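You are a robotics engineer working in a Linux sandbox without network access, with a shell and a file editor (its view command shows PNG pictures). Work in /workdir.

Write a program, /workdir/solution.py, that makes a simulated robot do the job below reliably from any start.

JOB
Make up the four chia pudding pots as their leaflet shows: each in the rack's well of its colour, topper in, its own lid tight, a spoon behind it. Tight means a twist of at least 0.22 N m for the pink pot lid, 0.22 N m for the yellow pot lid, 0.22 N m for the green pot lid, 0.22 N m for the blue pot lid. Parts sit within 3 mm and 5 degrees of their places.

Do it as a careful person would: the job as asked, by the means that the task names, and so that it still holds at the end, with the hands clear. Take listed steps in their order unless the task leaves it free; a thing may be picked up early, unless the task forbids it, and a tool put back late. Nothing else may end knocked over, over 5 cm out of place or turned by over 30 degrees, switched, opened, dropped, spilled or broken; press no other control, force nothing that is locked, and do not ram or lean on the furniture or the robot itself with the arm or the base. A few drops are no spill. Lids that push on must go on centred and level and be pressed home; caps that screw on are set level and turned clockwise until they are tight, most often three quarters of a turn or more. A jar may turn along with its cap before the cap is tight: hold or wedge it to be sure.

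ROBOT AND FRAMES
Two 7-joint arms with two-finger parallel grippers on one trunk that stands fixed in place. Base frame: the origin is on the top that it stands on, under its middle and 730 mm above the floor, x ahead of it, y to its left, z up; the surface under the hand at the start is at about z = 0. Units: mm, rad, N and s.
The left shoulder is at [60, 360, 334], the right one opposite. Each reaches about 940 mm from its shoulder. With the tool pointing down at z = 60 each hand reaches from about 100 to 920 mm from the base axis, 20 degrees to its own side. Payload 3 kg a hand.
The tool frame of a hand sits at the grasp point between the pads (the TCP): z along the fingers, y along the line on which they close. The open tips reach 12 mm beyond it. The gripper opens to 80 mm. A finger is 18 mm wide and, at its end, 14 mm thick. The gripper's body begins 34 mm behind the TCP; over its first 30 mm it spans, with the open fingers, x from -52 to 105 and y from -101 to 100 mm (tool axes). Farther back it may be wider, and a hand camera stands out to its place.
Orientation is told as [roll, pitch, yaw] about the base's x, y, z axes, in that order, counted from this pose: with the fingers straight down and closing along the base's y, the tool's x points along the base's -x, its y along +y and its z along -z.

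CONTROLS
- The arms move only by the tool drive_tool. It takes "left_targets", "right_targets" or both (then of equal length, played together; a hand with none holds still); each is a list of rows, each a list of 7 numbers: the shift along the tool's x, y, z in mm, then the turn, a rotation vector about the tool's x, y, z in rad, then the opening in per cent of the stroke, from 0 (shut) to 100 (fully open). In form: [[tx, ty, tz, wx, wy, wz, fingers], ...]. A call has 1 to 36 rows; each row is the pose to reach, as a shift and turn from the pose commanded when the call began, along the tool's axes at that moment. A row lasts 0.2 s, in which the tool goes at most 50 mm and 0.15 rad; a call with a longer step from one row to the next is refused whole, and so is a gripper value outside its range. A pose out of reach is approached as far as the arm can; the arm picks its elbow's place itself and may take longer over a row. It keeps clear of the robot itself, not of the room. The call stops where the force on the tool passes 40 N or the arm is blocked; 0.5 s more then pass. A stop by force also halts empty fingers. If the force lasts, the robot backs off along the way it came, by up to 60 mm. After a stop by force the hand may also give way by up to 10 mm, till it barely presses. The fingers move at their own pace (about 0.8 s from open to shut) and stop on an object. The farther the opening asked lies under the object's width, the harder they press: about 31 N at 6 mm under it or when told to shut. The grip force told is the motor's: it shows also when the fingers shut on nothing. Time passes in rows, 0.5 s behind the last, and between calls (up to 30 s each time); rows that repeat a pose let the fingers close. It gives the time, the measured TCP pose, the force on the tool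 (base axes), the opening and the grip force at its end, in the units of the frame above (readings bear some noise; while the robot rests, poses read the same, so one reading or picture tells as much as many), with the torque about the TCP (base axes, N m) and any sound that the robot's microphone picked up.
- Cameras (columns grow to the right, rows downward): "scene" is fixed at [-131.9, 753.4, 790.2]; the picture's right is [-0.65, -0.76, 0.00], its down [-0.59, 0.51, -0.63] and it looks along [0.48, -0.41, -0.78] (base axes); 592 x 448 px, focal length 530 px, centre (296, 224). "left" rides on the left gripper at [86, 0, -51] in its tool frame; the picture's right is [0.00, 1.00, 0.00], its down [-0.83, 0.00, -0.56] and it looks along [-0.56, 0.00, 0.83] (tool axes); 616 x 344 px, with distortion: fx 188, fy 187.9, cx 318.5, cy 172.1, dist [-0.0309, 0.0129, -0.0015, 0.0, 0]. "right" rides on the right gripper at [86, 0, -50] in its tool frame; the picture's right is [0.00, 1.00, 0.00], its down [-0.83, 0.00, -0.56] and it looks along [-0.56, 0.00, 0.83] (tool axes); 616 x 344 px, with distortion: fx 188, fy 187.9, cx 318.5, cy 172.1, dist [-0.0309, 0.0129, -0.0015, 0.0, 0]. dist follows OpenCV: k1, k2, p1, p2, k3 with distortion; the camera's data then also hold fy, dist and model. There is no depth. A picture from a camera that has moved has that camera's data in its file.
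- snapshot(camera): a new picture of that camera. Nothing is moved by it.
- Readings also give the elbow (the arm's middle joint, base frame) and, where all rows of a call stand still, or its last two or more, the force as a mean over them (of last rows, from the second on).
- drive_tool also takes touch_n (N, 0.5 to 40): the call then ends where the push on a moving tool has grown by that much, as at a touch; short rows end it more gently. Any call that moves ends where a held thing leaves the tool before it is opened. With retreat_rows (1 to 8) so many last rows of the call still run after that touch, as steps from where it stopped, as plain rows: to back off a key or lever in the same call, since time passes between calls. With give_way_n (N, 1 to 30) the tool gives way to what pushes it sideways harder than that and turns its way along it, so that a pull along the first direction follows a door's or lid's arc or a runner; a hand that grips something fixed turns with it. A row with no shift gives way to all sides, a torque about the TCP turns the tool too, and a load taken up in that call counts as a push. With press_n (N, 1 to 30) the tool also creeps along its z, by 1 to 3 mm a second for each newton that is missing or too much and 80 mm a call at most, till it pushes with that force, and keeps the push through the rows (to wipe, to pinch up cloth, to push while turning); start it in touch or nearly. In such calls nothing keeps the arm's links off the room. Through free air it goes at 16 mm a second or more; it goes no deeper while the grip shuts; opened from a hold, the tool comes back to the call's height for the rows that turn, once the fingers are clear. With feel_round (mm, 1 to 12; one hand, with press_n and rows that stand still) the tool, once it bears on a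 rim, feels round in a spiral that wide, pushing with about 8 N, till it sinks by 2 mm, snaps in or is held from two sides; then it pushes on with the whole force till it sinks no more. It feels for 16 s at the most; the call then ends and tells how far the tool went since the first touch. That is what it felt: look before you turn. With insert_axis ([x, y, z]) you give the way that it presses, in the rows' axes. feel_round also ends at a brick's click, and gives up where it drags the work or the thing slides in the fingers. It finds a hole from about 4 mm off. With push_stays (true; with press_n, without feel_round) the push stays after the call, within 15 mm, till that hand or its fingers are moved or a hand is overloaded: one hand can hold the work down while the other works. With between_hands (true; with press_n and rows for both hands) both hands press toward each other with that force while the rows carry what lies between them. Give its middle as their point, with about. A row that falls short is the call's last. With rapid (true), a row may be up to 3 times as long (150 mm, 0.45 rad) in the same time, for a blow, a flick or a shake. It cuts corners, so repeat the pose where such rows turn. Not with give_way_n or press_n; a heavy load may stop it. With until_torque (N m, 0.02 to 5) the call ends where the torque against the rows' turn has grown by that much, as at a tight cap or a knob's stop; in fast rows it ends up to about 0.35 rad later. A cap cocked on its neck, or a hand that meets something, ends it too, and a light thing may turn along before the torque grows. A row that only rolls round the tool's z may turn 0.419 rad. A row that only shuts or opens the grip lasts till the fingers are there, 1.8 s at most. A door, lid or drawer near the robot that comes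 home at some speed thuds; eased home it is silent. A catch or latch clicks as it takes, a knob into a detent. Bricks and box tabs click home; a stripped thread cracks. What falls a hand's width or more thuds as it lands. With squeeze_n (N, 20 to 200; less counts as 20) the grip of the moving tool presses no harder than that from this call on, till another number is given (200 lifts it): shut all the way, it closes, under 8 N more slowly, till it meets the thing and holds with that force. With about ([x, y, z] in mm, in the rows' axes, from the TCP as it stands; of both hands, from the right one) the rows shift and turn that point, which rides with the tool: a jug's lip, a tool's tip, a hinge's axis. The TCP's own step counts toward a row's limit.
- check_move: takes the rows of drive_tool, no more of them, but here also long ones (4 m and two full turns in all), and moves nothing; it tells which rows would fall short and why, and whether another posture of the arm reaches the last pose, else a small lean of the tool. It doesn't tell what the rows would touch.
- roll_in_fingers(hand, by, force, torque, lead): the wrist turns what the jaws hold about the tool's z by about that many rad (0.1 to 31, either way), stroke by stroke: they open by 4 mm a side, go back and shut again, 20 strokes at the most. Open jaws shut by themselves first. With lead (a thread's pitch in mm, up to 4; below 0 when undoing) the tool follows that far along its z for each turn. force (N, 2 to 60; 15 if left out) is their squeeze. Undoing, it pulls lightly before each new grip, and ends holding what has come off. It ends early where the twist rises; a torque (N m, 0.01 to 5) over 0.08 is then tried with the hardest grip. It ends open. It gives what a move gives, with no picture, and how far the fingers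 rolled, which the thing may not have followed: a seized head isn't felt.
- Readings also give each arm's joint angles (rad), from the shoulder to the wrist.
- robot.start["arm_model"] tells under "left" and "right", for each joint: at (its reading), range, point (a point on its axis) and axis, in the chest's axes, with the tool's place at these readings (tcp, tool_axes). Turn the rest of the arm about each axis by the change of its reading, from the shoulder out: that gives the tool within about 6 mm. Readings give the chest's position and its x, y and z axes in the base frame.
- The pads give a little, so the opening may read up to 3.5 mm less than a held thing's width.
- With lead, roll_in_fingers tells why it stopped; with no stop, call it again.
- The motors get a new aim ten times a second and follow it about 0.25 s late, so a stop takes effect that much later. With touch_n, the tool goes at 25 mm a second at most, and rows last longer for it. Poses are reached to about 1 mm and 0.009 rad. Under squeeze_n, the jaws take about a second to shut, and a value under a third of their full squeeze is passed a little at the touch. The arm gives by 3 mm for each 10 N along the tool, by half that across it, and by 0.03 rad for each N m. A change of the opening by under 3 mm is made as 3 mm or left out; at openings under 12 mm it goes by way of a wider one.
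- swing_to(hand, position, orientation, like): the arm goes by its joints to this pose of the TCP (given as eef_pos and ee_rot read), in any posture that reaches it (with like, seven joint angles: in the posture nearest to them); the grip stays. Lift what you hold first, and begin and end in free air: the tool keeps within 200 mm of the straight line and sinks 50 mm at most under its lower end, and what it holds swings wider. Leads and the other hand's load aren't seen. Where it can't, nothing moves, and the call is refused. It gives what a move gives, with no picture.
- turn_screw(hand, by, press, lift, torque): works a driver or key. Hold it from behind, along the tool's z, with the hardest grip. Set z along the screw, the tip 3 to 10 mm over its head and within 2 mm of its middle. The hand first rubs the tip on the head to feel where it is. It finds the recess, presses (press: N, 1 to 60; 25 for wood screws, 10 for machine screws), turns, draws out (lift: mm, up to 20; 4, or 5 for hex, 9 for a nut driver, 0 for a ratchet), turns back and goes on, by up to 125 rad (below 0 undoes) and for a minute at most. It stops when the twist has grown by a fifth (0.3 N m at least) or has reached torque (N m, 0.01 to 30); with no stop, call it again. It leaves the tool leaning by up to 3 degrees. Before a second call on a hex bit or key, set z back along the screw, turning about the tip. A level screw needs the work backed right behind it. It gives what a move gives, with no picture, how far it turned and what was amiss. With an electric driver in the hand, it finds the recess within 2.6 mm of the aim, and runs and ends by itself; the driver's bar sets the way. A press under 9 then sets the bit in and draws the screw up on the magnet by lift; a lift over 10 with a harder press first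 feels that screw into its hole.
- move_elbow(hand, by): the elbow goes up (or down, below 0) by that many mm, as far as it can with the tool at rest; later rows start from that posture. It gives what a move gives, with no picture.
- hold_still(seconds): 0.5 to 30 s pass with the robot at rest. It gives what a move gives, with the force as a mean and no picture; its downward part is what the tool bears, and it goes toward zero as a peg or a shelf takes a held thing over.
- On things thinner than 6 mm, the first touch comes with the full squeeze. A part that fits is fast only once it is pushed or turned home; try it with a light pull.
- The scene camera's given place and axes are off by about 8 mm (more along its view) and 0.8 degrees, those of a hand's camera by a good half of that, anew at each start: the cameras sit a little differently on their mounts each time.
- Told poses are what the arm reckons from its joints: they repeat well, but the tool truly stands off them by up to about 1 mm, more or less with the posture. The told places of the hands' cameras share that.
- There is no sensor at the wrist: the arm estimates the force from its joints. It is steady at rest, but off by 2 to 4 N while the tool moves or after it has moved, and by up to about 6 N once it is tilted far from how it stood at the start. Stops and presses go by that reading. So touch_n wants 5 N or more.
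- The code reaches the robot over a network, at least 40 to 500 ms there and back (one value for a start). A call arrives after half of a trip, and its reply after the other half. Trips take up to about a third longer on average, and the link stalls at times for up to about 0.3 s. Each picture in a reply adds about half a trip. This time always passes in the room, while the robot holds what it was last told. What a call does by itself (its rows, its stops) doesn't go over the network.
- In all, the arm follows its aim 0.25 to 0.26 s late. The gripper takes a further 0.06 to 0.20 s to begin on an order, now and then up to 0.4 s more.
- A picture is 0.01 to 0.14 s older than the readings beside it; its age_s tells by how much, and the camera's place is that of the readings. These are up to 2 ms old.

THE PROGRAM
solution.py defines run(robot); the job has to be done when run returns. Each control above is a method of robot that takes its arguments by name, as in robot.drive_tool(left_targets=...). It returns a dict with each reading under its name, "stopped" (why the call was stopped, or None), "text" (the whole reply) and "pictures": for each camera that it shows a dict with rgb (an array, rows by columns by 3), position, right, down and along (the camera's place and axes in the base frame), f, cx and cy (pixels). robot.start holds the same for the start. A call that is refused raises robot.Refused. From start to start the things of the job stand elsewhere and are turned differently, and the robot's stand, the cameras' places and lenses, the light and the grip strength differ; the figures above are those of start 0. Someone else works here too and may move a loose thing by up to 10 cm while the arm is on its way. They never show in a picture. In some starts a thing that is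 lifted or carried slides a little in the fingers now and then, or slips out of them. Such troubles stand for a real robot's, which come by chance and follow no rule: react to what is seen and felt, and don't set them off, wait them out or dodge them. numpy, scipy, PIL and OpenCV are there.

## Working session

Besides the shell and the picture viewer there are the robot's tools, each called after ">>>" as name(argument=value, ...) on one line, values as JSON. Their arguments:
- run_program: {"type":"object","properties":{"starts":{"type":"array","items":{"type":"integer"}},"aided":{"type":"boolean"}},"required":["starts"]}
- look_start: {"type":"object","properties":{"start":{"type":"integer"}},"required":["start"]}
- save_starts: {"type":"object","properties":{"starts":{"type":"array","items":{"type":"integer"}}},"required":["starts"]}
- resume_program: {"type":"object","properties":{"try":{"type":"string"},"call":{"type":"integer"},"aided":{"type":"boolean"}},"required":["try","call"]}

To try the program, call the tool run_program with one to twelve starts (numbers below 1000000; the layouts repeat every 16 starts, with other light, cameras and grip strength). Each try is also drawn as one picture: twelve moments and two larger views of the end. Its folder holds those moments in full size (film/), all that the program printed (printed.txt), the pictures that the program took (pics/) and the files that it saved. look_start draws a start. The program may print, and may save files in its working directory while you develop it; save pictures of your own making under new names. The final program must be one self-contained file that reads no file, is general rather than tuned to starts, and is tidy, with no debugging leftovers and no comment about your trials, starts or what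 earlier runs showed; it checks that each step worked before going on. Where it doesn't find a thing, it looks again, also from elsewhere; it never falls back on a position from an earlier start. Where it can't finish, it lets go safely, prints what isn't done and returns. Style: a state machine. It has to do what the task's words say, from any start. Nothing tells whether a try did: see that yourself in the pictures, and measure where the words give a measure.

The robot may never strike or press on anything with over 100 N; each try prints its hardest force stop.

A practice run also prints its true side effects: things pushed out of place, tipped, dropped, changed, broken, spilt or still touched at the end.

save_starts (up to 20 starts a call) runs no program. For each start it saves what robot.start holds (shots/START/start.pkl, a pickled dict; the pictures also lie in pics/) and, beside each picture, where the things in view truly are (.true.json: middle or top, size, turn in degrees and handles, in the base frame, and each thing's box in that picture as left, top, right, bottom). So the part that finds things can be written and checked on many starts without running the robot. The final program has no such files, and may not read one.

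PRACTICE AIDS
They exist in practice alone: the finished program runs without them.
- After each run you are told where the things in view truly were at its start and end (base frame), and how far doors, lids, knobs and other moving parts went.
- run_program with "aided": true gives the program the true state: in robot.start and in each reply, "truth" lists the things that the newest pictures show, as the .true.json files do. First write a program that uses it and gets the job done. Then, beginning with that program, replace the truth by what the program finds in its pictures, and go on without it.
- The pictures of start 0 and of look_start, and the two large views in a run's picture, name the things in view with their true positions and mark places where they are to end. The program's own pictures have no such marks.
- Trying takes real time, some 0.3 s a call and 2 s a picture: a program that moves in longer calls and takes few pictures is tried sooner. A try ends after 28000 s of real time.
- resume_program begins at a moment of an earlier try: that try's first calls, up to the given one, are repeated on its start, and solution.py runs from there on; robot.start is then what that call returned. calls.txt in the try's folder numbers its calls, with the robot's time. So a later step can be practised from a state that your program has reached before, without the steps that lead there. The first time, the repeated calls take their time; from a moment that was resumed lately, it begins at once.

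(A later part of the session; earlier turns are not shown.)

View /workdir/v/a.png

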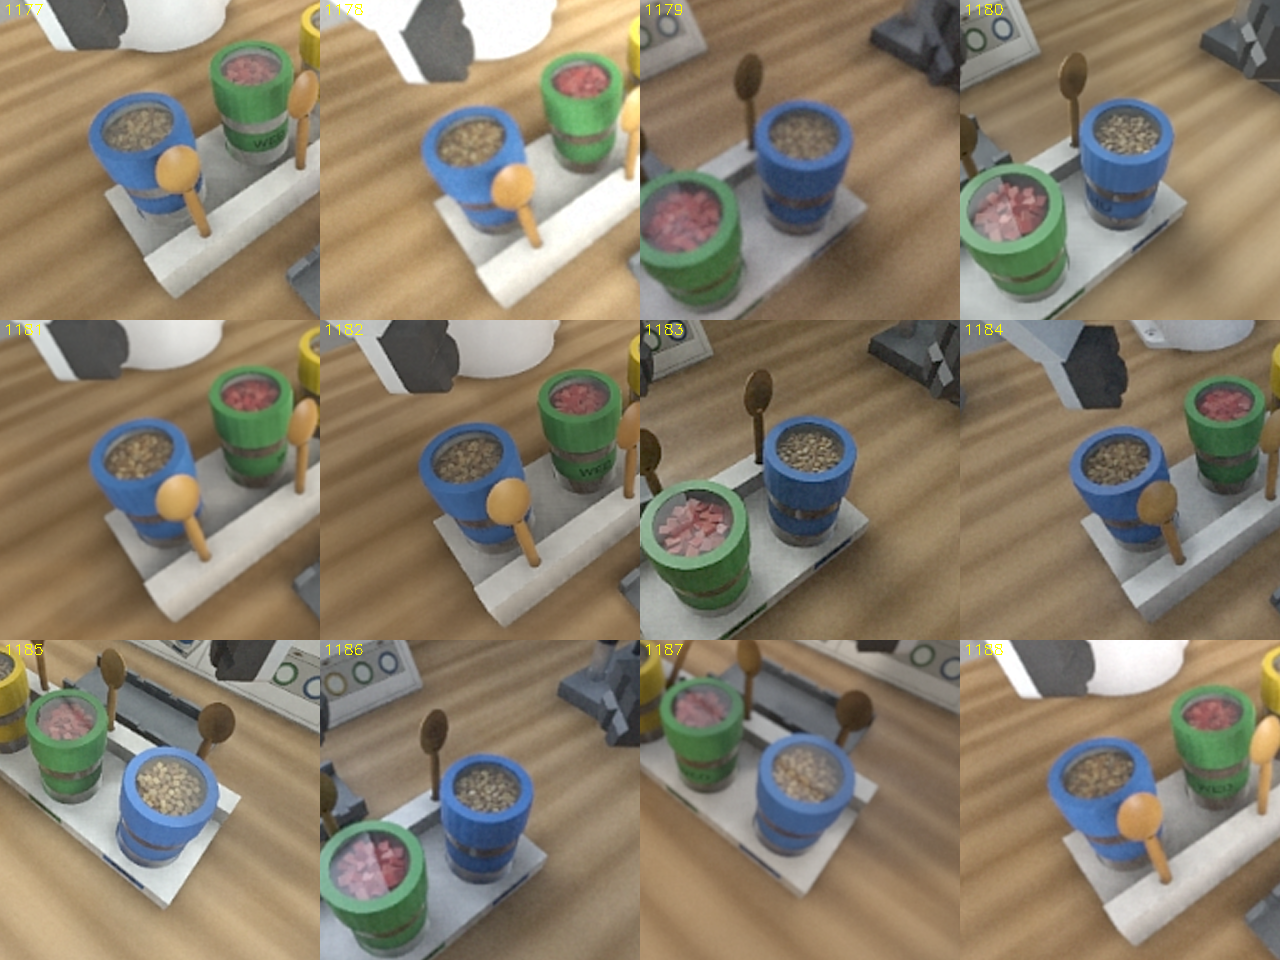

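```bash
cd /workdir && sed -n 1,15p src/f_job.py && sed -n 196,840p src/f_job.py
```

```text
# ---------------------------------------------------------------------------------------------
# Looking about
# ---------------------------------------------------------------------------------------------

LOOKING_DOWN = rad(34)
SURVEY_VIEWS = (("right", 390, -130), ("right", 390, 130), ("left", 390, 520), ("left", 390, 260))
SPARE_VIEWS = (("left", 450, 390), ("left", 330, 680), ("right", 450, 0), ("right", 420, -330))
SURVEY_SHIFTS = (0, 60, -60)
VIEW_YAWS, VIEW_LEANS = np.radians([-140, -40, 0, 40, 140, 180]), np.radians([-32, -16, 0, 16, 32])
TABLE_MIDDLE, TABLE_HALF = vec(330, 170), vec(320, 620)
ANY_WAY_UP = [rot_z(rad(yaw)) @ rot_y(rad(tilt)) for tilt in range(0, 181, 45) for yaw in range(0, 360, 45)
              if tilt % 180 or not yaw]
ASTRAY_SPREAD = vec(15, 15, 15, 0.5, 0.5, 0.5)


class State(Enum):
    SURVEY = auto()
    STAND_UP = auto()
    HAND_OVER = auto()
    NUDGE = auto()
    MAKE_ROOM = auto()
    CHOOSE = auto()
    FETCH = auto()
    LAY_DOWN = auto()
    INSERT = auto()
    TIGHTEN = auto()
    TURN = auto()
    CHECK = auto()
    RELEASE = auto()
    SET_DOWN = auto()
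    INSPECT = auto()
    FINISH = auto()
    END = auto()


@dataclass
class Step:
    """One thing to do for the pot of one colour. Stages are taken in the leaflet's order."""
    stage: int
    state: State
    shape: type
    colour: str
    text: str
    done: bool = False
    tries: int = 0

    def takes(self, part):
        return isinstance(part, self.shape) and part.kind in (self.colour, TOPPING[self.colour], "spoon")


RECIPE = ((0, State.FETCH, Pot, "{} pot in its well"), (1, State.FETCH, Topper, "topper in the {} pot"),
          (2, State.FETCH, Lid, "{} lid on"), (2, State.TIGHTEN, Lid, "{} lid tight"),
          (3, State.FETCH, Spoon, "spoon behind the {} pot"), (3, State.TURN, Spoon, "spoon facing the {} pot"))
AFTER_TROUBLE = {State.SURVEY: State.SURVEY, State.CHECK: State.SURVEY, State.RELEASE: State.SET_DOWN,
                 State.SET_DOWN: State.FINISH, State.INSPECT: State.CHOOSE, State.FINISH: State.END}
MOST_TRIES, MOST_SURVEYS, MOST_INSPECTIONS, MOST_MOVES, MOST_REMEDIES = 5, 15, 4, 2, 8
LIGHT_PUSH, MEDIUM_PUSH, _, FIRM_PUSH = PUSH_STEPS = (10.0, 18.0, 24.0, 29.0)
TIGHT_TWIST = 0.26
RUN_DOWN, LONGEST_STROKE, FIRM_STROKE = rad(470), rad(240), rad(45)
LID_OPENING, BOWL_OPENING, BOWL_TIPS, BOWL_THICKNESS = 70.0, 22.0, 95.5, 5.0
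MOST_PECKS, PECK_AREA = 30, 1.3
MEETING, MEETING_LEAN, MEETING_ROLL = vec(460, 0, 320), rad(-50), rad(83)
ASIDE = np.radians([0, 45, -45, 90, -90])


class Job(Crew):
    def __init__(self, robot):
        super().__init__(robot)
        self.refused = robot.Refused
        self.steps = [Step(stage, state, shape, colour, text.format(colour))
                      for colour in COLOURS for stage, state, shape, text in RECIPE]
        self.step = self.grip = self.spot = None
        self.suspect = None  # a part that, if it is lost, may be in the step's place
        self.surveys = self.inspections = 0

    def run(self):
        states = {State.SURVEY: self.look_round, State.STAND_UP: self.stand_up, State.HAND_OVER: self.hand_over,
                  State.NUDGE: self.nudge, State.MAKE_ROOM: self.make_room, State.CHOOSE: self.choose,
                  State.FETCH: self.fetch, State.LAY_DOWN: self.lay_down, State.INSERT: self.insert,
                  State.TIGHTEN: self.tighten, State.TURN: self.turn, State.CHECK: self.check,
                  State.RELEASE: self.release, State.SET_DOWN: self.set_down, State.INSPECT: self.inspect,
                  State.FINISH: self.finish}
        state = State.SURVEY
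        while state is not State.END:
            try:
                state = states[state]()
            except (Trouble, self.refused) as trouble:
                print(f"{self.step.text if self.step else 'Looking round'}: {trouble}")
                state = AFTER_TROUBLE.get(state, State.RELEASE)

    def look_round(self):
        self.surveys += 1
        if self.surveys > MOST_SURVEYS:
            return State.FINISH
        self.survey(SURVEY_SHIFTS[(self.surveys - 1) % len(SURVEY_SHIFTS)])
        return State.STAND_UP

    def upcoming(self):
        """The next open step of each pot; a pot whose step has been given up is left as it is."""
        steps = [next((s for s in self.steps if s.colour == colour and not s.done), None) for colour in COLOURS]
        return [step for step in steps if step and step.tries < MOST_TRIES]

    def choose(self):
        if not self.upcoming():
            return State.INSPECT if self.inspections < MOST_INSPECTIONS else State.FINISH
        self.step = min(self.upcoming(), key=lambda step: (step.stage, step.tries, step.state is State.FETCH))
        self.step.tries += 1
        self.grip = self.suspect = None
        return self.step.state

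    # -- Taking a part ------------------------------------------------------------------------

    def loose_parts(self):
        return [part for part in self.room.parts if not part.astray and part not in self.room.rack.inside()]

    def way_to_seat(self, arm, load, seat, before=()):
        """The yaw at which a hand can lower a load to a seat and the route there, or None."""
        for _, yaw in seat_yaws(self.room, arm, load, seat)[:12:2]:
            over, _ = load.tool_pose(seat.place + seat.rise * UP, yaw)
            down_and_up = [load.tool_pose(seat.place + up * UP, yaw) for up in (-4, ABOVE, 2 * ABOVE)]
            way = self.room.way_to(arm, over, yaw, load.lean, load, before, down_and_up)
            if way:
                return yaw, way
        return None

    def carry_to(self, seat):
        """Bring the load over a seat. Gives the hand's yaw there."""
        found = self.way_to_seat(self.grip.arm, self.load, seat)
        if not found:
            raise Trouble(f"the hand cannot bring the {self.load.part.name} to its place")
        self.grip.arm.travel(found[1])
        self.check_load()
        return found[0]

    def spot_for_load(self):
        spots = spots_for(self.room, self.arms.values(), self.load.part)
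        return next((spot for spot in spots if self.way_to_seat(self.grip.arm, self.load, spot)), None)

    def approach(self, parts, seat):
        """Bring a hand to where it can take one of some parts and carry it to a seat. Tells whether one can."""
        grips = [grip for part in parts for grip in grips_for(self.room, self.arms.values(), part, seat)]
        for grip in sorted(grips, key=lambda g: g.cost + 2 * (g.arm in self.parked))[:16]:
            arm, poses = grip.arm, [(place, grip.axes) for place in grip.places()]
            self.make_way_for(arm)
            arm.opening = FULL_OPENING
            way = self.room.way_to(arm, grip.lookout(), grip.yaw, grip.lean, after=poses)
            if way:
                self.grip = grip
                arm.travel(way)
                if seat is None or self.way_to_seat(arm, grip.load(), seat, poses + poses[::-1]):
                    return True
        return False

    def pick_up(self):
        grip = self.grip
        arm, part = grip.arm, grip.part
        picture = arm.camera.snap()
        if not self.confirm(self.room.comb if isinstance(part, Spoon) else part, [picture]):
            self.misread = None if part.astray else part.place
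            raise Trouble(f"the {part.name} is not where it was")
        if isinstance(part, Spoon):
            if not self.confirm(part, [picture]):
                self.room.comb.spoons.remove(part)
                raise Trouble("the spoon is not in its slot")
            grip.yaw = yaw_of(part.axes, 2)
        hover, over, around = grip.places()
        arm.opening = grip.opening
        arm.move_to(hover, grip.axes)
        if arm.is_barred(over, grip.axes, 9) or arm.is_barred(around, grip.axes):
            raise Trouble(f"the fingers met something beside the {part.name}")
        arm.close_on(part.width, part.name, part.astray)
        self.load, self.suspect = grip.load(arm.pose), part
        arm.move([(over, grip.axes), (hover, grip.axes)])
        self.check_load()

    def fetch(self):
        step, room = self.step, self.room
        parts = [part for part in self.loose_parts() if step.takes(part)]
        if not parts:
            self.suspect = next((part for part in room.kit if step.takes(part) and part not in room.parts), None)
            raise Trouble("the part has not been found")
        if not self.approach(parts, room.seat_for(parts[0], step.colour)):
            raise Trouble(f"no hand can take the {parts[0].name}")
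        self.pick_up()
        if self.grip.lean > STEADY_LEAN:
            self.spot = self.spot_for_load()
            if self.spot:
                return State.LAY_DOWN
        return State.INSERT

    def stand_up(self):
        """Look closely at a part that lies astray, and take up what has to be moved so that it stands again."""
        room, arms = self.room, self.arms.values()
        self.step = self.grip = self.suspect = None
        for stray in (part for part in room.parts if part.astray and part.moves < MOST_REMEDIES):
            stray.moves += 1
            pictures = self.views_of(stray.middle, list(product(YAWS[::3], (80, 180, 260))))
            if not self.find_astray(stray, pictures, stray.middle, 60, stray.middle[2:]):
                raise Trouble(f"the {stray.name} is not where it was")
            for _, part, self.spot in remedies(room, arms, stray)[:8]:
                if self.approach([part], self.spot):
                    self.pick_up()
                    return State.LAY_DOWN if self.spot else State.HAND_OVER
            if any(self.approach_for(nudge) for nudge in nudges_for(room, arms, stray)[:8]):
                return State.NUDGE
        return State.MAKE_ROOM

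    def approach_for(self, nudge):
        """Bring a hand to where a nudge begins. Tells whether it is there."""
        arm, (hover, *places) = nudge.arm, nudge.way()
        self.make_way_for(arm)
        self.grip, arm.opening = nudge, nudge.opening
        after = [(place, nudge.axes) for place in places]
        return arm.arrives(self.room.way_to(arm, hover, nudge.yaw, nudge.lean, after=after))

    def nudge(self):
        """Push a part that lies close by something into the open."""
        nudge = self.grip
        arm, part, axes = nudge.arm, nudge.part, nudge.axes
        _, over, behind, end = nudge.way()
        arm.move_to(over, axes)
        if arm.is_barred(behind, axes):
            raise Trouble(f"the fingers met something beside the {part.name}")
        arm.is_barred(end, axes)
        part.place = part.place + at_height(nudge.shift + arm.place - end, 0)
        back = arm.place - 6 * unit(nudge.shift)
        arm.move([(back, axes), (back + LIFT * UP, axes), (back + LIFT * UP - HOVER * axes[:, 2], axes)])
        return State.STAND_UP

    def hand_over(self):
        """Hold out a part that is upside down, and let the other hand take it by its other end."""
        giver, part = self.grip.arm, self.load.part
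        taker = next(arm for arm in self.arms.values() if arm is not giver)
        yaw, self.load.tilt = taker.outward * math.pi / 2, math.pi / 2
        away = 110 * heading(yaw)
        self.travel(giver, MEETING - away, yaw, MEETING_LEAN)
        self.measure_load(giver.camera.snap())
        giver.settle_at(*self.load.tool_pose(MEETING, yaw))
        self.check_load()
        point = giver.place + giver.axes @ (self.load.place + (part.tips + tip_drop(0)) * self.load.axes[:, 2])
        level = attitude(-yaw, -math.pi / 2)
        across = level @ rot_z(-taker.outward * MEETING_ROLL)
        self.parked.discard(taker)
        taker.opening = FULL_OPENING
        self.travel(taker, point + away, -yaw, MEETING_LEAN)
        taker.move([(point + away, level), (point + away, across), (point + 0.4 * away, across)])
        if taker.is_barred(point, across):
            raise Trouble(f"the fingers met something beside the {part.name}")
        taker.close_on(part.width, part.name)
        giver.set_opening(FULL_OPENING)
        part.rest_on(Seat(part.middle - part.extent(tilt_of(part.axes)) * UP))
        self.worker, self.grip = taker, Grip(0, taker, part, taker.bearing(part.place), 0.0)
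        self.load = self.grip.load()
        giver.move([(MEETING - away, giver.axes), (MEETING - away, attitude(yaw, MEETING_LEAN))])
        self.park(giver)
        taker.move([(point, level), (point, attitude(-yaw, MEETING_LEAN))])
        self.check_load()
        self.spot = self.spot_for_load()
        if not self.spot:
            raise Trouble(f"there is no room for the {part.name}")
        return State.LAY_DOWN

    def make_room(self):
        """Take up a part if the pots in the rack would be in the way of the hand that is to fetch it."""
        room, arms = self.room, self.arms.values()
        self.step = self.grip = self.suspect = None
        parts = [part for part in self.loose_parts() if isinstance(part, (Topper, Lid)) and part.moves < MOST_MOVES]
        for part in sorted(parts, key=lambda p: p.moves):
            spots = spots_for(room, arms, part) if hemmed_in(room, arms, part) else ()
            self.spot = next((spot for spot in spots if grips_for(room, arms, part, spot)), None)
            if self.spot and self.approach([part], self.spot):
                part.moves += 1
                self.pick_up()
                return State.LAY_DOWN
        return State.CHOOSE

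    def lay_down(self):
        """Put the load on a bare spot of the table, from which it is taken anew."""
        arm, part, yaw = self.grip.arm, self.load.part, self.carry_to(self.spot)
        righted = part.astray and self.spot.yaw is None
        if righted:
            self.measure_load(arm.camera.snap())
            yaw = self.carry_to(self.spot)
        arm.is_barred(*self.load.tool_pose(self.spot.place - UP, yaw))
        down, axes = arm.pose
        self.let_go()
        self.suspect = None
        part.rest_on(self.spot)
        if not part.astray and not self.sees_standing(part) and not isinstance(part, Pot):
            self.wipe_off(down, axes)
            if not self.sees_standing(part) and righted:
                raise Trouble(f"the {part.name} does not stand")
        return State.CHOOSE if self.step else State.STAND_UP

    def sees_standing(self, part):
        return self.find(part, [self.worker.camera.snap()], part.place, vec(40, 40))

    def wipe_off(self, down, axes):
        """Dip the open hand to the table, in case the part that it has let go there clings to a finger."""
        up = self.worker.place
        self.worker.feel_to(down - 4 * UP, axes, 12)
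        self.worker.move_to(up)

    def holding(self):
        return self.load is not None and abs(self.grip.arm.width - self.load.part.width) < 4

    def check_load(self):
        if not self.holding():
            raise Trouble(f"the {self.load.part.name} has left the fingers")

    # -- Putting it in place ------------------------------------------------------------------
< truncated lines 312-355 >
...and's yaw."""
        arm, load, colour = self.grip.arm, self.load, self.step.colour
        if doubt:
            self.look_past_load()
        for _ in range(4):
            yaw, lean = self.carry_to(self.room.seat_for(load.part, colour)), load.lean
            picture = arm.camera.snap()
            self.measure_load(picture)
            if not doubt and not self.shows_rack(picture):
                return self.aim(doubt=True)
            foot = self.measure_seat(picture, self.room.rack.seat(load.part, colour))
            if norm((load.tool_pose(foot, yaw)[0] - arm.place)[:2]) < 8 and abs(load.lean - lean) < rad(4):
                return foot, yaw
        raise Trouble(f"the {load.part.name} does not keep still in the fingers")

    def short_of(self, foot):
        arm = self.grip.arm
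        return (arm.place + arm.axes @ self.load.place - foot)[2]

    def lower_round_part(self, foot, yaw):
        arm, part = self.grip.arm, self.load.part
        point, axes = self.load.tool_pose(foot, yaw)
        arm.settle_at(point + (part.entry - part.seat + 6) * UP, axes)
        if not arm.feel_to(point - 4 * UP, axes):
            arm.feel_to(point - 12 * UP, axes)
        for searching in ({}, {"feel_round": 3}) * 2:
            self.check_load()
            if self.short_of(foot) < part.tolerance:
                return True
            arm.stay(2, **searching, **arm.pressing(LIGHT_PUSH))
            arm.ease_off()
        return self.short_of(foot) < part.tolerance

    def lower_spoon(self, foot, yaw):
        """Peck for the hole, each time where it most likely is after the misses so far."""
        arm, load, depth = self.grip.arm, self.load, Spoon.entry - Spoon.seat
        offsets = np.array(list(product(np.arange(-6, 6.1, 0.3), np.arange(-4.5, 4.6, 0.3), [0])))
        places, chance = foot + offsets @ rot_z(yaw).T, np.exp(-0.5 * (offsets ** 2) @ vec(0.25, 0.45, 0))
        for _ in range(MOST_PECKS):
            point, axes = load.tool_pose(places[chance.argmax()], yaw)
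            arm.settle_at(point + (depth + 4) * UP, axes)
            for push in (5, 10):
                if self.short_of(foot) > 1:
                    arm.feel_to(point, axes, push)
            self.check_load()
            if self.short_of(foot) < Spoon.tolerance:
                return True
            missed = arm.place + arm.axes @ load.place
            chance *= 1 - 0.8 * np.exp(-((places - missed)[:, :2] ** 2).sum(1) / PECK_AREA)
            arm.move_to(arm.place + 4 * UP)
        return False

    def insert(self):
        arm, part = self.grip.arm, self.load.part
        lower = self.lower_spoon if isinstance(part, Spoon) else self.lower_round_part
        for doubt in (False, True, True):
            if lower(*self.aim(doubt)):
                break
            arm.move_to(arm.place + ABOVE * UP)
        else:
            raise Trouble(f"the {part.name} does not go in")
        self.put_in_rack(part, arm.axes @ self.load.axes)
        self.let_go()
        if not part.is_at(self.look_at([arm.camera.snap()], part)):
            return State.CHECK
        self.step.done = True
        return State.CHOOSE

    def put_in_rack(self, part, axes):
        rack = self.room.rack
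        part.rest_on(Seat(rack.point(rack.seat(part, self.step.colour))))
        if isinstance(part, Spoon):
            part.stand(at_height(part.place, Pot.seat), axes)
            if part in self.room.comb.spoons:
                self.room.comb.spoons.remove(part)
        rack.filling(type(part), self.step.colour).append(part)
        if part not in self.room.parts:
            self.room.parts.append(part)

    def let_go(self):
        arm, part = self.grip.arm, self.load.part
        self.load = None
        arm.set_opening(part.width + (27 if isinstance(part, Spoon) else 12))
        if isinstance(part, Lid):
            arm.shake_off()
            arm.make_sure_of_release()
        away = arm.place - 45 * arm.axes[:, 2] if isinstance(part, Spoon) else arm.place + 20 * UP
        arm.move([(away, arm.axes), (away + 35 * UP, arm.axes)])

    def look_at(self, pictures, part):
        """How a part in the rack sits, or None if it is not there."""
        fits = [fit_shape(part.outline, pictures, part.place + up * UP, part.axes, part.leeway, (8, 5, 3, 2))
                for up in part.rests]
        fit = max(fits, key=lambda f: f.support - 0.005 * norm(f.place - part.place))
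        return fit if fit.holds(0.75 * part.least_support) and part.matches(pictures, fit) else None

    # -- Turning a part in its place ------------------------------------------------------------

    def hover_for(self, sweeps, tips, opening):
        """Bring a hand over some fingertips' place, for the first of some sweeps that it can make."""
        for sweep in sweeps[:20]:
            arm, turning = sweep.arm, sweep.poses(tips)
            self.make_way_for(arm)
            arm.opening = opening
            way = self.room.way_to(arm, sweep.point(tips) + ABOVE * UP, sweep.first, sweep.lean,
                                   after=turning + sweep.poses(tips + 2 * ABOVE * UP)[-1:])
            if arm.arrives(way):
                return sweep
        raise Trouble("no hand can turn it")

    def come_down(self, sweep, tips, part):
        arm, (point, axes) = sweep.arm, sweep.poses(tips)[0]
        arm.settle_at(point + 28 * UP, axes)
        if arm.is_barred(point, axes):
            raise Trouble(f"the fingers met something beside the {part.name}")

    def screw(self, sweep, lid, angle, push, **options):
        """One stroke: grip a lid, push on it, turn it and let go. Gives the reason of an early stop."""
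        arm = sweep.arm
        behind = (sweep.first - yaw_and_lean(arm.axes)[0] + 0.2) % math.tau - 0.2
        if behind > 0.05:
            back = replace(sweep, first=sweep.first - behind, last=sweep.first).poses(lid.place + Lid.tips * UP)
            arm.move(back)
            arm.settle_at(*back[-1], shift=1.5)
        arm.close_on(Lid.width, lid.name)
        for part_push in (value for value in PUSH_STEPS if value <= push):
            arm.stay(3, **arm.pressing(part_push))
        stopped = arm.spin(-angle, **arm.pressing(push), **options)
        lid.place[2] = max(lid.place[2] - THREAD_DEPTH * angle / THREAD_TURN, Lid.seat - THREAD_DEPTH)
        arm.ease_off()
        arm.set_opening(LID_OPENING)
        arm.shake_off()
        return stopped

    def tighten(self):
        """Run a lid down its thread, then twist it under a firm push, which keeps the pot from turning along."""
        arms, stack = self.arms.values(), self.room.rack.stacks[self.step.colour]
        lid = stack[-1]
        sweeps = sweeps_for(self.room, arms, lid.place + (Lid.tips - 2) * UP, LID_OPENING, stack, TURNING_LEANS)
        sweeps.sort(key=lambda s: 0.1 * s.cost + 4 * s.lean + 0.5 * (s.arm in self.parked) - min(s.span, math.pi))
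        sweep = self.hover_for(sweeps, lid.place + Lid.tips * UP, LID_OPENING)
        arm = sweep.arm
        fit = self.look_at([arm.camera.snap()], lid)
        if fit is None:
            raise Trouble(f"the {lid.name} is not on its pot")
        lid.place = at_height(fit.place, lid.place[2])
        self.come_down(sweep, lid.place + Lid.tips * UP, lid)
        strokes = math.ceil(RUN_DOWN / min(sweep.span, LONGEST_STROKE))
        for _ in range(strokes):
            self.screw(sweep, lid, RUN_DOWN / strokes, LIGHT_PUSH if self.step.tries == 1 else MEDIUM_PUSH)
        short = min(sweep.span, FIRM_STROKE)
        snug = not all([self.screw(sweep, lid, short, FIRM_PUSH) for _ in range(2)])
        stops = (self.screw(sweep, lid, short, FIRM_PUSH, until_torque=TIGHT_TWIST) for _ in range(4))
        tight = snug and any("the torque" in str(stop) for stop in stops)
        arm.make_sure_of_release()
        arm.move_to(arm.place + ABOVE * UP)
        fit = self.look_at([arm.camera.snap()], lid)
        if not tight or fit is None or fit.place[2] > Lid.seat - THREAD_DEPTH / 2:
            raise Trouble(f"the {lid.name} has not come down tight")
        self.step.done = True
        return State.CHOOSE

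    def turns_for(self, spoon):
        """The sweeps, best first, that begin with the pads on a bowl's faces and turn it toward its pot."""
        rack, turns = self.room.rack, []
        firsts = spoon.yaw + math.pi * (np.arange(-4, 4) + 0.5)
        angles = (rack.yaw - spoon.yaw) % math.tau - vec(0, math.tau)
        for free in sweeps_for(self.room, self.arms.values(), spoon.point(BOWL_TIPS * UP), BOWL_OPENING,
                               rack.inside([self.step.colour]), TURNING_LEANS[:3]):
            for first, angle in product(firsts[(firsts <= free.first) & (firsts >= free.last)], angles):
                last = np.clip(first + angle, free.last, free.first)
                cost = 0.1 * free.cost + 10 * abs(first + angle - last) + abs(angle) + 25 * free.lean
                turns.append(replace(free, cost=cost + (free.arm in self.parked), first=first, last=last))
        return sorted(turns, key=lambda sweep: sweep.cost)

    def turn(self):
        """Take a standing spoon by the faces of its bowl, push it home and turn its hollow toward the pot."""
        rack, colour = self.room.rack, self.step.colour
        spoon = rack.spoons[colour][0]
        for _ in range(3):
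            tips = spoon.point(BOWL_TIPS * UP)
            sweep = self.hover_for(self.turns_for(spoon), tips, BOWL_OPENING)
            arm = sweep.arm
            picture = arm.camera.snap()
            if not self.shows_rack(picture):
                self.locate_rack([picture])
                if norm(spoon.point(BOWL_TIPS * UP) - tips) > 5:
                    continue
            hole = self.measure_seat(picture, rack.hole(colour))
            self.come_down(sweep, spoon.point(BOWL_TIPS * UP), spoon)
            arm.close_on(BOWL_THICKNESS, spoon.name)
            turning = sweep.poses(at_height(hole, Pot.seat + BOWL_TIPS))
            if arm.place[2] > turning[0][0][2] + 3:
                arm.move_to(at_height(hole, arm.place[2]))
                arm.feel_to(*turning[0])
            arm.move([(at_height(point, arm.place[2]), axes) for point, axes in turning])
            turned = rot_z(sweep.last - sweep.first) @ spoon.axes
            spoon.stand(rack.point(at_height(rack.hole(colour), Pot.seat)), turned)
            arm.set_opening(BOWL_OPENING)
            arm.move_to(arm.place + ABOVE * UP)
            if abs(wrap(rack.yaw - spoon.yaw)) < rad(2):
                self.step.done = True
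                return State.CHOOSE
        raise Trouble("the spoon could not be turned far enough")

    # -- Checking, making good, and the end -----------------------------------------------------

    def audit(self, colour):
        """Look at the uppermost part in a well and at its spoon, and open the steps that do not hold.

        A part that sits askew is loose again where it is. Tells whether none has been lost.
        """
        rack, count = self.room.rack, len(self.room.parts)
        sides = [(rack.yaw + yaw, 180) for yaw in VIEW_YAWS]
        pictures = self.views_of(rack.point((rack.well(colour) + rack.hole(colour)) / 2), sides)
        self.locate_rack(pictures)
        for part in rack.stacks[colour][-1:] + rack.spoons[colour]:
            fit, steps = self.look_at(pictures, part), [s for s in self.steps if s.colour == colour and s.takes(part)]
            if fit and isinstance(part, Lid):
                part.place[2] = np.clip(fit.place[2], Lid.seat - THREAD_DEPTH, Lid.seat)
                steps[1].done &= fit.place[2] < Lid.seat - THREAD_DEPTH / 2
            if fit and isinstance(part, Spoon) and not rack.holds_upright(fit, colour):
                part.take(fit)
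                steps[1].done = False
            if part.is_at(fit) or (fit and isinstance(part, Spoon)):
                steps[0].done = True
                continue
            rack.filling(type(part), colour).remove(part)
            for step in steps:
                step.done = False
            if fit and fit.place[2] > part.seat + 1.5:
                part.place = fit.place
            else:
                self.room.parts.remove(part)
        return len(self.room.parts) == count

    def check(self):
        """See whether the step's part is in its place after all, or no longer is."""
        step, rack = self.step, self.room.rack
        if step is None:
            return State.SURVEY
        if self.suspect is not None and self.suspect not in rack.inside():
            self.put_in_rack(self.suspect, self.worker.axes)
        if any(step.takes(part) for part in rack.inside([step.colour])) and self.audit(step.colour):
            return State.CHOOSE
        return State.SURVEY

    def inspect(self):
        """Look at all four pots once more."""
        rack = self.room.rack
        self.inspections += 1
        colours = sorted(COLOURS, key=lambda colour: norm(rack.point(rack.well(colour)) - self.worker.place))
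        none_lost = all([self.audit(colour) for colour in colours if rack.inside([colour])])
        if not self.upcoming():
            return State.FINISH
        return State.CHOOSE if none_lost else State.SURVEY

    def put_back(self):
        """Take the load back to where it came from."""
        grip, load = self.grip, self.load
        hover, over, around = grip.places()
        lean = grip.lean if grip.hold else load.lean
        self.travel(grip.arm, hover, grip.yaw, lean)
        grip.arm.move_to(over)
        grip.arm.feel_to(around - 5 * UP, attitude(grip.yaw, lean))
        self.let_go()
        self.suspect = None

    def release(self):
        """Get the working hand empty and clear."""
        arm = self.worker
        self.mishap = arm.place
        arm.ease_off()
        if self.grip and (self.holding() or not self.suspect):
            self.room.barred.append((self.grip.places()[-1], self.grip.axes))
        if self.holding():
            self.put_back()
        else:
            self.load = None
            arm.set_opening(min(arm.width + 12, FULL_OPENING) if arm.opening == 0 else arm.opening)
            arm.move_to(arm.within_reach(arm.place + ABOVE * UP, arm.axes))
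        return State.CHECK

    def set_down(self):
        """Lower a load that cannot be taken back onto what is under it."""
        if self.holding():
            self.worker.feel_to(at_height(self.worker.place, 0), self.worker.axes)
            self.let_go()
        self.load = None
        return State.SURVEY

    def finish(self):
        left = [step.text for step in self.steps if not step.done]
        print("Not done: " + "; ".join(left) if left else "All four pots are made up.")
        side = self.worker.side if self.worker else "left"
        self.view_from(*min((view for view in SURVEY_VIEWS if view[0] == side),
                            key=lambda view: abs(view[2] - self.room.rack.place[1])))
        return State.END


def run(robot):
    Job(robot).run()
```

```bash
cd /workdir && sed -n 491,548p src/f_job.py; ls runs | tail -15; d=$(ls -d runs/*1187* | tail -1); echo $d; ls $d; cat $d/printed.txt
```

```text
    # -- Putting it in place ------------------------------------------------------------------

    def measure_load(self, picture):
        """See how the part lies in the fingers by now."""
        load = self.load
        place, axes = picture.tool_place + picture.tool_axes @ load.place, picture.tool_axes @ load.axes
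        frame = picture.tool_axes @ attitude(0, load.lean).T
        fits = [fit_shape(load.part.outline, [picture], start, axes, load.part.play, (8, 5, 3, 2), frame)
                for start in place - np.outer((0, 5, 10, 15), frame[:, 2])]
        fit = max(fits, key=lambda f: f.support - 0.02 * norm(f.place - place))
        if fit.holds(0.3):
            load.place = picture.tool_axes.T @ (fit.place - picture.tool_place)
            load.axes = picture.tool_axes.T @ fit.axes
        picture.hide(picture.tool_place + load.points() @ picture.tool_axes.T)

    def shows_rack(self, picture):
        """Whether a picture bears out the rack's pose. The more edges it shows, the more it may correct it."""
        rack = self.room.rack
        fit = fit_shape(rack.outline, [picture], rack.place, rack.axes, vec(4, 4, 1, 0, 0, 0.01), (8, 5, 3, 2))
        shown = fit.holds(0.52) and norm(fit.place - rack.place) < fit.count / 25
        if shown:
            rack.take(fit)
        return shown

    def measure_seat(self, picture, seat):
        """Where a point of the rack is, by the edges round it."""
        rack = self.room.rack
        fit = fit_shape(rack.outline_round(seat, 100), [picture], rack.place, rack.axes, vec(1, 1, 1, 0, 0, 0), (2, 2))
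        return fit.place + fit.axes @ seat if fit.holds(0.5, 40) else rack.point(seat)

    def look_past_load(self):
        """Find the rack anew from higher up and aside, where the load hides less of it."""
        arm = self.grip.arm
        yaw, _ = yaw_and_lean(arm.axes)
        lean = max(self.load.lean, 0)
        axes = attitude(yaw, lean)
        points = [at_height(arm.place + 80 * heading(yaw + turn), 170 + norm(self.load.place)) for turn in ASIDE]
        point = min(points, key=lambda p: max(EASY, self.room.cost(arm, [p], axes, arm.width)))
        self.travel(arm, arm.within_reach(point, axes), yaw, lean)
        picture = arm.camera.snap()
        self.measure_load(picture)
        self.locate_rack([picture])

    def aim(self, doubt):
        """Bring the load over its seat and look. Gives the seat's place and the hand's yaw."""
        arm, load, colour = self.grip.arm, self.load, self.step.colour
        if doubt:
            self.look_past_load()
        for _ in range(4):
            yaw, lean = self.carry_to(self.room.seat_for(load.part, colour)), load.lean
            picture = arm.camera.snap()
            self.measure_load(picture)
            if not doubt and not self.shows_rack(picture):
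                return self.aim(doubt=True)
            foot = self.measure_seat(picture, self.room.rack.seat(load.part, colour))
            if norm((load.tool_pose(foot, yaw)[0] - arm.place)[:2]) < 8 and abs(load.lean - lean) < rad(4):
                return foot, yaw
        raise Trouble(f"the {load.part.name} does not keep still in the fingers")
111_start1164
112_start1144
113_start1144
114_start1177
114_start1178
114_start1179
114_start1180
114_start1181
114_start1182
114_start1183
114_start1184
114_start1185
114_start1186
114_start1187
114_start1188
runs/114_start1187
calls.txt
film
film.png
pics
printed.txt
solution.py
spoon facing the yellow pot: the fingers closed to 0 mm instead of on the spoon
spoon facing the yellow pot: the fingers closed to 0 mm instead of on the spoon
spoon behind the yellow pot: the part has not been found
spoon behind the yellow pot: the part has not been found
spoon behind the yellow pot: the part has not been found
spoon behind the yellow pot: the part has not been found
Not done: spoon behind the yellow pot; spoon facing the yellow pot
```

```bash
cd /workdir && grep -n "class Spoon" -A62 src/c_*.py; grep -n "class Rack" -A95 src/c_*.py
```

```text
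(no output)
```

```bash
cd /workdir && ls src; grep -n "^class Spoon" -A70 solution.py; grep -n "^class Rack" -A100 solution.py
```

```text
a_geom.py
b_arm.py
c_sight.py
d_shapes.py
e_room.py
f_job.py
920:class Spoon(Part):
921-    """Its z runs from the handle's end to the bowl, and its hollow faces its -x. In the rail it has no slot."""
922-    radius, height, width = BOWL_WIDTH / 2, SPOON_LENGTH, 6.9
923-    entry, seat, tolerance, rests = RAIL_TOP, 29.0, 4.0, (0, 8, 16, 24)
924-    spread, play = vec(2, 2, 0, 0, 0, 0), vec(0.2, 1.5, 2, 0.02, 0, 0)
925-    leeway, least_support = vec(2, 2, 4, 0.06, 0.06, 0), 0.55
926-
927-    def __init__(self, slot):
928-        super().__init__("spoon", "spoon")
929-        self.slot = slot
930-
931-    def stand(self, foot, axes):
932-        self.slot, self.place, self.axes = None, foot, rot_z(yaw_of(axes))
933-
934-    def outline(self, eye):
935-        bowl = spokes(40)
936-        out = np.stack([0 * bowl[:, 0], bowl[:, 1], bowl[:, 0]], -1)
937-        size = vec(0, BOWL_WIDTH, BOWL_LENGTH) / 2
938-        rim = Edge((SPOON_LENGTH - size[2]) * UP + out * size, np.cross(vec(1, 0, 0), out) * size / 15, -out, "any")
939-        end = circle(0 * UP, HANDLE_RADIUS - 1, "above", "any", 48)
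940-        edges = [*flanks(HANDLE_RADIUS, -3, SPOON_LENGTH - BOWL_LENGTH - 4, eye, "any"), rim.where(bowl[:, 0] > -0.8),
941-                 end.where(facing(end, eye) * np.sign(eye[2]) > 0.6)]
942-        return [edge.where(edge.points[:, 2] >= (RAIL_TOP - Pot.seat) * (self.slot is None)) for edge in edges]
943-
944-    def body(self):
945-        return np.array([(0, y, z) for z in np.linspace(0, SPOON_LENGTH, 13) for y in (-4, 4)])
946-
947-    def blocks(self):
948-        return [Block(point, point[2] + 4, self.radius if z > SPOON_LENGTH - BOWL_LENGTH else HANDLE_RADIUS)
949-                for z in np.linspace(4, SPOON_LENGTH - 8, 8) for point in [self.point(z * UP)]]
950-
951-
952-class Rack(Shape):
953-    """Its x points from the wells to the spoons' rail, its y to the pink end."""
954-    turns = np.radians(np.arange(-30, 31, 3))
955-    spread = vec(8, 8, 0, 0, 0, 0.03)
956-
957-    def __init__(self):
958-        super().__init__("rack")
959-        self.stacks, self.spoons = ({colour: [] for colour in COLOURS} for _ in range(2))
960-
961-    @staticmethod
962-    def well(colour):
963-        return vec(WELL_X, WELL_PITCH * (1.5 - COLOURS.index(colour)), WELL_FLOOR)
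964-
965-    def filling(self, shape, colour):
966-        """What is in the well, from the pot upward, or in the hole into which a kind of part goes."""
967-        return (self.spoons if shape is Spoon else self.stacks)[colour]
968-
969-    def inside(self, colours=COLOURS):
970-        return [part for colour in colours for part in self.stacks[colour] + self.spoons[colour]]
971-
972-    def hole(self, colour):
973-        return vec(HOLE_X, self.well(colour)[1], RAIL_TOP)
974-
975-    def seat(self, part, colour):
976-        """Where a part's foot comes to rest, in the rack's frame."""
977-        return at_height(self.hole(colour) if isinstance(part, Spoon) else self.well(colour), part.seat)
978-
979-    def holds_upright(self, fit, colour):
980-        """Whether a spoon in a fitted pose is all the way down its hole, and does not lean on the hole's wall."""
981-        bowl = fit.place + fit.axes @ ((SPOON_LENGTH - BOWL_LENGTH / 2) * UP)
982-        aside = bowl - self.point(self.hole(colour) - vec(BOWL_RIM, 0, 0))
983-        return fit.place[2] < Pot.seat + 4 and norm(aside[:2]) < 3.3
984-
985-    def take(self, fit):
986-        turn = fit.axes @ self.axes.T
987-        self.place, self.axes = at_height(fit.place, 0), fit.axes
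988-        for colour in COLOURS:
989-            for part in self.inside([colour]):
990-                part.place, part.axes = at_height(self.point(self.seat(part, colour)), part.place[2]), turn @ part.axes
952:class Rack(Shape):
953-    """Its x points from the wells to the spoons' rail, its y to the pink end."""
954-    turns = np.radians(np.arange(-30, 31, 3))
955-    spread = vec(8, 8, 0, 0, 0, 0.03)
956-
957-    def __init__(self):
958-        super().__init__("rack")
959-        self.stacks, self.spoons = ({colour: [] for colour in COLOURS} for _ in range(2))
960-
961-    @staticmethod
962-    def well(colour):
963-        return vec(WELL_X, WELL_PITCH * (1.5 - COLOURS.index(colour)), WELL_FLOOR)
964-
965-    def filling(self, shape, colour):
966-        """What is in the well, from the pot upward, or in the hole into which a kind of part goes."""
967-        return (self.spoons if shape is Spoon else self.stacks)[colour]
968-
969-    def inside(self, colours=COLOURS):
970-        return [part for colour in colours for part in self.stacks[colour] + self.spoons[colour]]
971-
972-    def hole(self, colour):
973-        return vec(HOLE_X, self.well(colour)[1], RAIL_TOP)
974-
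975-    def seat(self, part, colour):
976-        """Where a part's foot comes to rest, in the rack's frame."""
977-        return at_height(self.hole(colour) if isinstance(part, Spoon) else self.well(colour), part.seat)
978-
979-    def holds_upright(self, fit, colour):
980-        """Whether a spoon in a fitted pose is all the way down its hole, and does not lean on the hole's wall."""
981-        bowl = fit.place + fit.axes @ ((SPOON_LENGTH - BOWL_LENGTH / 2) * UP)
982-        aside = bowl - self.point(self.hole(colour) - vec(BOWL_RIM, 0, 0))
983-        return fit.place[2] < Pot.seat + 4 and norm(aside[:2]) < 3.3
984-
985-    def take(self, fit):
986-        turn = fit.axes @ self.axes.T
987-        self.place, self.axes = at_height(fit.place, 0), fit.axes
988-        for colour in COLOURS:
989-            for part in self.inside([colour]):
990-                part.place, part.axes = at_height(self.point(self.seat(part, colour)), part.place[2]), turn @ part.axes
991-
992-    def outline_round(self, focus, radius):
993-        """The outline function of a part of the rack only."""
994-        def outline(eye):
995-            return [edge.where(np.linalg.norm((edge.points - focus)[:, :2], axis=1) < radius)
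996-                    for edge in self.outline(eye)]
997-        return outline
998-
999-    def outline(self, eye):
1000-        edges = block_outline(-RACK_DEPTH / 2, RAIL_FRONT, RACK_LENGTH / 2, DECK_TOP, eye, "white", "flr")
1001-        edges += block_outline(RAIL_FRONT, RACK_DEPTH / 2, RACK_LENGTH / 2, RAIL_TOP, eye, "white", "blr")
1002-        edges += [circle(self.hole(colour), HOLE_RADIUS, "outside", "white", 16) for colour in COLOURS]
1003-        for colour in (c for c in COLOURS if not self.stacks[c]):
1004-            edges += hollow(self.well(colour), WELL_RADIUS, WELL_FLOOR, DECK_TOP, eye, colour)
1005-        for colour, parts in self.stacks.items():
1006-            for part in parts[:2 if len(parts) == 2 else 1]:
1007-                seat = self.seat(part, colour)
1008-                edges += [edge.moved(seat) for edge in part.outline(eye - seat)]
1009-        for colour, part in ((colour, part) for colour in COLOURS for part in self.stacks[colour]):
1010-            body = self.seat(part, colour) - THREAD_DEPTH * UP, part.radius - 1.5, part.height + THREAD_DEPTH
1011-            edges = [edge.where(~hidden(edge.points, eye, *body)) for edge in edges]
1012-        return edges
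1013-
1014-    def template(self, x, y):
1015-        parts = [("grey", DECK_TOP, from_rectangle(x, y, RACK_DEPTH, RACK_LENGTH))]
1016-        for colour in COLOURS:
1017-            z = WELL_FLOOR + BAND_FOOT if self.stacks[colour] else (WELL_FLOOR + DECK_TOP) / 2
1018-            parts.append((colour, z, np.hypot(x - WELL_X, y - self.well(colour)[1]) - WELL_RADIUS + 2))
1019-        return parts
1020-
1021-    def blocks(self):
1022-        rail = (RACK_DEPTH / 2 - RAIL_FRONT) / 2
1023-        return [Block(self.place, DECK_TOP, 0, (RACK_DEPTH / 2, RACK_LENGTH / 2), self.yaw),
1024-                Block(self.point(vec(RAIL_FRONT + rail, 0, 0)), RAIL_TOP, 0, (rail, RACK_LENGTH / 2), self.yaw)]
1025-
1026-
1027-class Comb(Shape):
1028-    """The spoons lie across its two ridges, their bowls toward its x."""
1029-    turns = np.radians(np.arange(-45, 46, 3))
1030-    spread = vec(6, 6, 0, 0, 0, 0.05)
1031-
1032-    def __init__(self):
1033-        super().__init__("spoon comb")
1034-        self.spoons = [Spoon(slot) for slot in range(4)]
1035-
1036-    def take(self, fit):
1037-        super().take(fit)
1038-        for spoon in self.spoons:
1039-            spoon.place = self.point(vec(SPOON_FOOT, SPOON_PITCH * (1.5 - spoon.slot), SPOON_REST))
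1040-            spoon.axes = self.axes @ rot_y(math.pi / 2)
1041-
1042-    @staticmethod
1043-    def from_handles(y):
1044-        return np.abs(np.abs(np.abs(y) - SPOON_PITCH) - SPOON_PITCH / 2) - HANDLE_RADIUS
1045-
1046-    def outline(self, eye):
1047-        half = COMB_LENGTH / 2
1048-        edges = block_outline(RIDGE_WIDTH - RIDGE_X, RIDGE_X - RIDGE_WIDTH, half, COMB_FLOOR, eye, "slate", "lr")
1049-        for middle in (-RIDGE_X, RIDGE_X):
1050-            for side in (-1, 1):
1051-                x = middle + side * RIDGE_WIDTH / 2
1052-                edge = segment(vec(x, -half, RIDGE_TOP), vec(x, half, RIDGE_TOP), vec(-side, 0, 0), "white")
```

```bash
cd /workdir && wc -l runs/114_start1187/calls.txt; head -3 runs/114_start1187/calls.txt; grep -n "snapshot" runs/114_start1187/calls.txt | tail -80 | cut -c1-100; ls runs/114_start1187/pics | tail -5
```

```text
954 runs/114_start1187/calls.txt
1 0.5 s check_move
2 4.3 s drive_tool
3 5.3 s move_elbow
216:216 410.5 s snapshot
225:225 425.7 s snapshot
230:230 431.2 s snapshot
240:240 455.9 s snapshot
249:249 470.1 s snapshot
256:256 477.8 s snapshot
260:260 484.8 s snapshot
268:268 497.9 s snapshot
280:280 528.2 s snapshot
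283:283 531.2 s snapshot
345:345 639.1 s snapshot
350:350 645.6 s snapshot
358:358 659.0 s snapshot
365:365 668.0 s snapshot
369:369 674.1 s snapshot
424:424 777.4 s snapshot
429:429 784.4 s snapshot
438:438 799.4 s snapshot
445:445 808.5 s snapshot
449:449 816.1 s snapshot
495:495 906.8 s snapshot
499:499 911.2 s snapshot
508:508 926.4 s snapshot
515:515 935.3 s snapshot
519:519 941.7 s snapshot
568:568 1034.3 s snapshot
572:572 1039.5 s snapshot
581:581 1058.5 s snapshot
587:587 1065.6 s snapshot
590:590 1071.8 s snapshot
600:600 1096.2 s snapshot
610:610 1113.9 s snapshot
619:619 1136.3 s snapshot
684:684 1205.0 s snapshot
687:687 1210.6 s snapshot
692:692 1222.7 s snapshot
695:695 1230.8 s snapshot
704:704 1241.3 s snapshot
709:709 1253.1 s snapshot
713:713 1261.2 s snapshot
723:723 1285.0 s snapshot
730:730 1292.3 s snapshot
735:735 1306.0 s snapshot
746:746 1328.5 s snapshot
756:756 1356.2 s snapshot
764:764 1365.0 s snapshot
768:768 1372.9 s snapshot
781:781 1399.9 s snapshot
791:791 1413.5 s snapshot
800:800 1424.5 s snapshot
805:805 1437.0 s snapshot
812:812 1453.1 s snapshot
816:816 1457.5 s snapshot
823:823 1473.1 s snapshot
826:826 1476.3 s snapshot
834:834 1493.9 s snapshot
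838:838 1498.0 s snapshot
843:843 1509.3 s snapshot
846:846 1512.5 s snapshot
855:855 1535.1 s snapshot
859:859 1539.6 s snapshot
866:866 1554.1 s snapshot
869:869 1557.3 s snapshot
877:877 1577.5 s snapshot
881:881 1581.8 s snapshot
888:888 1597.8 s snapshot
891:891 1601.0 s snapshot
899:899 1619.8 s snapshot
903:903 1623.8 s snapshot
908:908 1635.2 s snapshot
911:911 1638.4 s snapshot
914:914 1651.7 s snapshot
919:919 1663.7 s snapshot
924:924 1677.5 s snapshot
932:932 1704.5 s snapshot
936:936 1711.2 s snapshot
941:941 1722.6 s snapshot
946:946 1735.8 s snapshot
951:951 1747.2 s snapshot
954:954 1752.1 s snapshot
985_left.png
993_right.json
993_right.png
997_right.json
997_right.png
```

```bash
cd /workdir && sed -n 600,690p runs/114_start1187/calls.txt | cut -c1-110 | paste - - ; grep -n "RAIL_TOP\b.*=\|HOLE_X.*=\|DECK_TOP.*=" solution.py | head; ls exp; cat dev/final_pics.py | head -40; cat build.sh
```

```text
600 1096.2 s snapshot	601 1097.3 s drive_tool
602 1099.5 s drive_tool	603 1100.7 s drive_tool
604 1103.3 s drive_tool	605 1104.4 s drive_tool
606 1105.6 s drive_tool	607 1107.5 s check_move
608 1112.9 s drive_tool	609 1113.9 s check_move
610 1113.9 s snapshot	611 1115.0 s drive_tool
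612 1118.8 s drive_tool	613 1121.0 s drive_tool
614 1122.3 s drive_tool	615 1123.7 s drive_tool
616 1124.7 s check_move	617 1132.5 s drive_tool
618 1136.3 s drive_tool	619 1136.3 s snapshot
620 1137.8 s drive_tool	621 1138.8 s drive_tool
622 1139.9 s drive_tool	623 1141.0 s drive_tool
624 1142.0 s drive_tool	625 1142.9 s drive_tool
626 1143.9 s drive_tool	627 1144.9 s drive_tool
628 1146.1 s drive_tool	629 1147.1 s drive_tool
630 1148.1 s drive_tool	631 1149.1 s drive_tool
632 1150.0 s drive_tool	633 1151.1 s drive_tool
634 1152.3 s drive_tool	635 1153.3 s drive_tool
636 1154.3 s drive_tool	637 1155.3 s drive_tool
638 1156.5 s drive_tool	639 1157.5 s drive_tool
640 1158.5 s drive_tool	641 1159.5 s drive_tool
642 1160.5 s drive_tool	643 1161.7 s drive_tool
644 1162.7 s drive_tool	645 1163.7 s drive_tool
646 1164.7 s drive_tool	647 1165.9 s drive_tool
648 1167.0 s drive_tool	649 1168.0 s drive_tool
650 1168.9 s drive_tool	651 1170.2 s drive_tool
652 1171.2 s drive_tool	653 1172.2 s drive_tool
654 1173.2 s drive_tool	655 1174.4 s drive_tool
656 1175.5 s drive_tool	657 1176.5 s drive_tool
658 1177.5 s drive_tool	659 1178.5 s drive_tool
660 1179.5 s drive_tool	661 1180.8 s drive_tool
662 1181.8 s drive_tool	663 1182.8 s drive_tool
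664 1183.7 s drive_tool	665 1184.7 s drive_tool
666 1185.7 s drive_tool	667 1187.0 s drive_tool
668 1188.0 s drive_tool	669 1189.0 s drive_tool
670 1189.9 s drive_tool	671 1191.2 s drive_tool
672 1192.2 s drive_tool	673 1193.2 s drive_tool
674 1194.2 s drive_tool	675 1195.5 s drive_tool
676 1196.6 s drive_tool	677 1197.5 s drive_tool
678 1198.5 s drive_tool	679 1199.5 s drive_tool
680 1200.9 s drive_tool	681 1202.1 s drive_tool
682 1203.5 s drive_tool	683 1204.9 s drive_tool
684 1205.0 s snapshot	685 1205.5 s check_move
686 1210.5 s drive_tool	687 1210.6 s snapshot
688 1211.4 s check_move	689 1219.2 s drive_tool
690 1221.2 s drive_tool	
636:RACK_DEPTH, RACK_LENGTH, DECK_TOP, RAIL_TOP, RAIL_FRONT = 102.0, 340.0, 20.0, 40.0, 31.0
638:HOLE_X, HOLE_RADIUS = 41.0, 4.1
base.py
blob.py
cling_head.py
d1.py
d2.py
e1.py
e2.py
e3.py
e30.py
e31.py
e32.py
e33.py
e34.py
e35.py
e36.py
e4.py
e40.py
e41.py
e42.py
e43.py
e5.py
e50.py
e51.py
e52.py
e53.py
e54.py
e55.py
fall.py
inj.py
inj2.py
n2.py
n3.py
near.py
p1.py
p2.py
p3.py
p4.py
p5.py
park.py
probe_base.py
probe_cling.py
side.py
tight.py
trace.py
util.py
# final_pics.py rundir call[:x,y,z,half] ...  pictures of an untraced try by call number
import sys,glob,json,cv2,numpy as np,os
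d=sys.argv[1]
calls=[int(l.split()[0]) for l in open(d+'/calls.txt') if 'snapshot' in l]
fs=sorted((f for f in glob.glob(d+'/pics/*.png') if not os.path.basename(f).startswith('000')),key=lambda f:int(os.path.basename(f).split('_')[0]))
ims=[]
for a in sys.argv[2:]:
    c,_,r=a.partition(':'); f=fs[calls.index(int(c))]; im=cv2.imread(f); j=json.load(open(f[:-3]+'json'))
    print(c,os.path.basename(f),j['position'],j['along'],j['right'])
    if r:
        v=np.array(list(map(float,r.split(',')))); p=v[:3]-j['position']; z=p@j['along']
        u,w=j['cx']+j['f']*(p@j['right'])/z,j['cy']+j['f']*(p@j['down'])/z; h=v[3]*j['f']/z; s=200/h
        im=cv2.warpAffine(im,np.array([[s,0,200-s*u],[0,s,200-s*w]]),(400,400),flags=cv2.INTER_CUBIC)
    im=(255*(im[::-1,::-1]/255.)**.75).astype(np.uint8).copy(); cv2.putText(im,c,(3,14),0,.5,(0,255,255),1); ims.append(im)
n=3 if ims[0].shape[1]==400 else 2
while len(ims)%n: ims.append(ims[0]*0)
cv2.imwrite('/workdir/v/a.png',np.vstack([np.hstack(ims[i:i+n]) for i in range(0,len(ims),n)]))
#!/bin/bash
# build.sh [experiment files]
cd /workdir; cat src/*.py "$@" > solution.py; python3 -c "import ast;ast.parse(open('/workdir/solution.py').read())"
```

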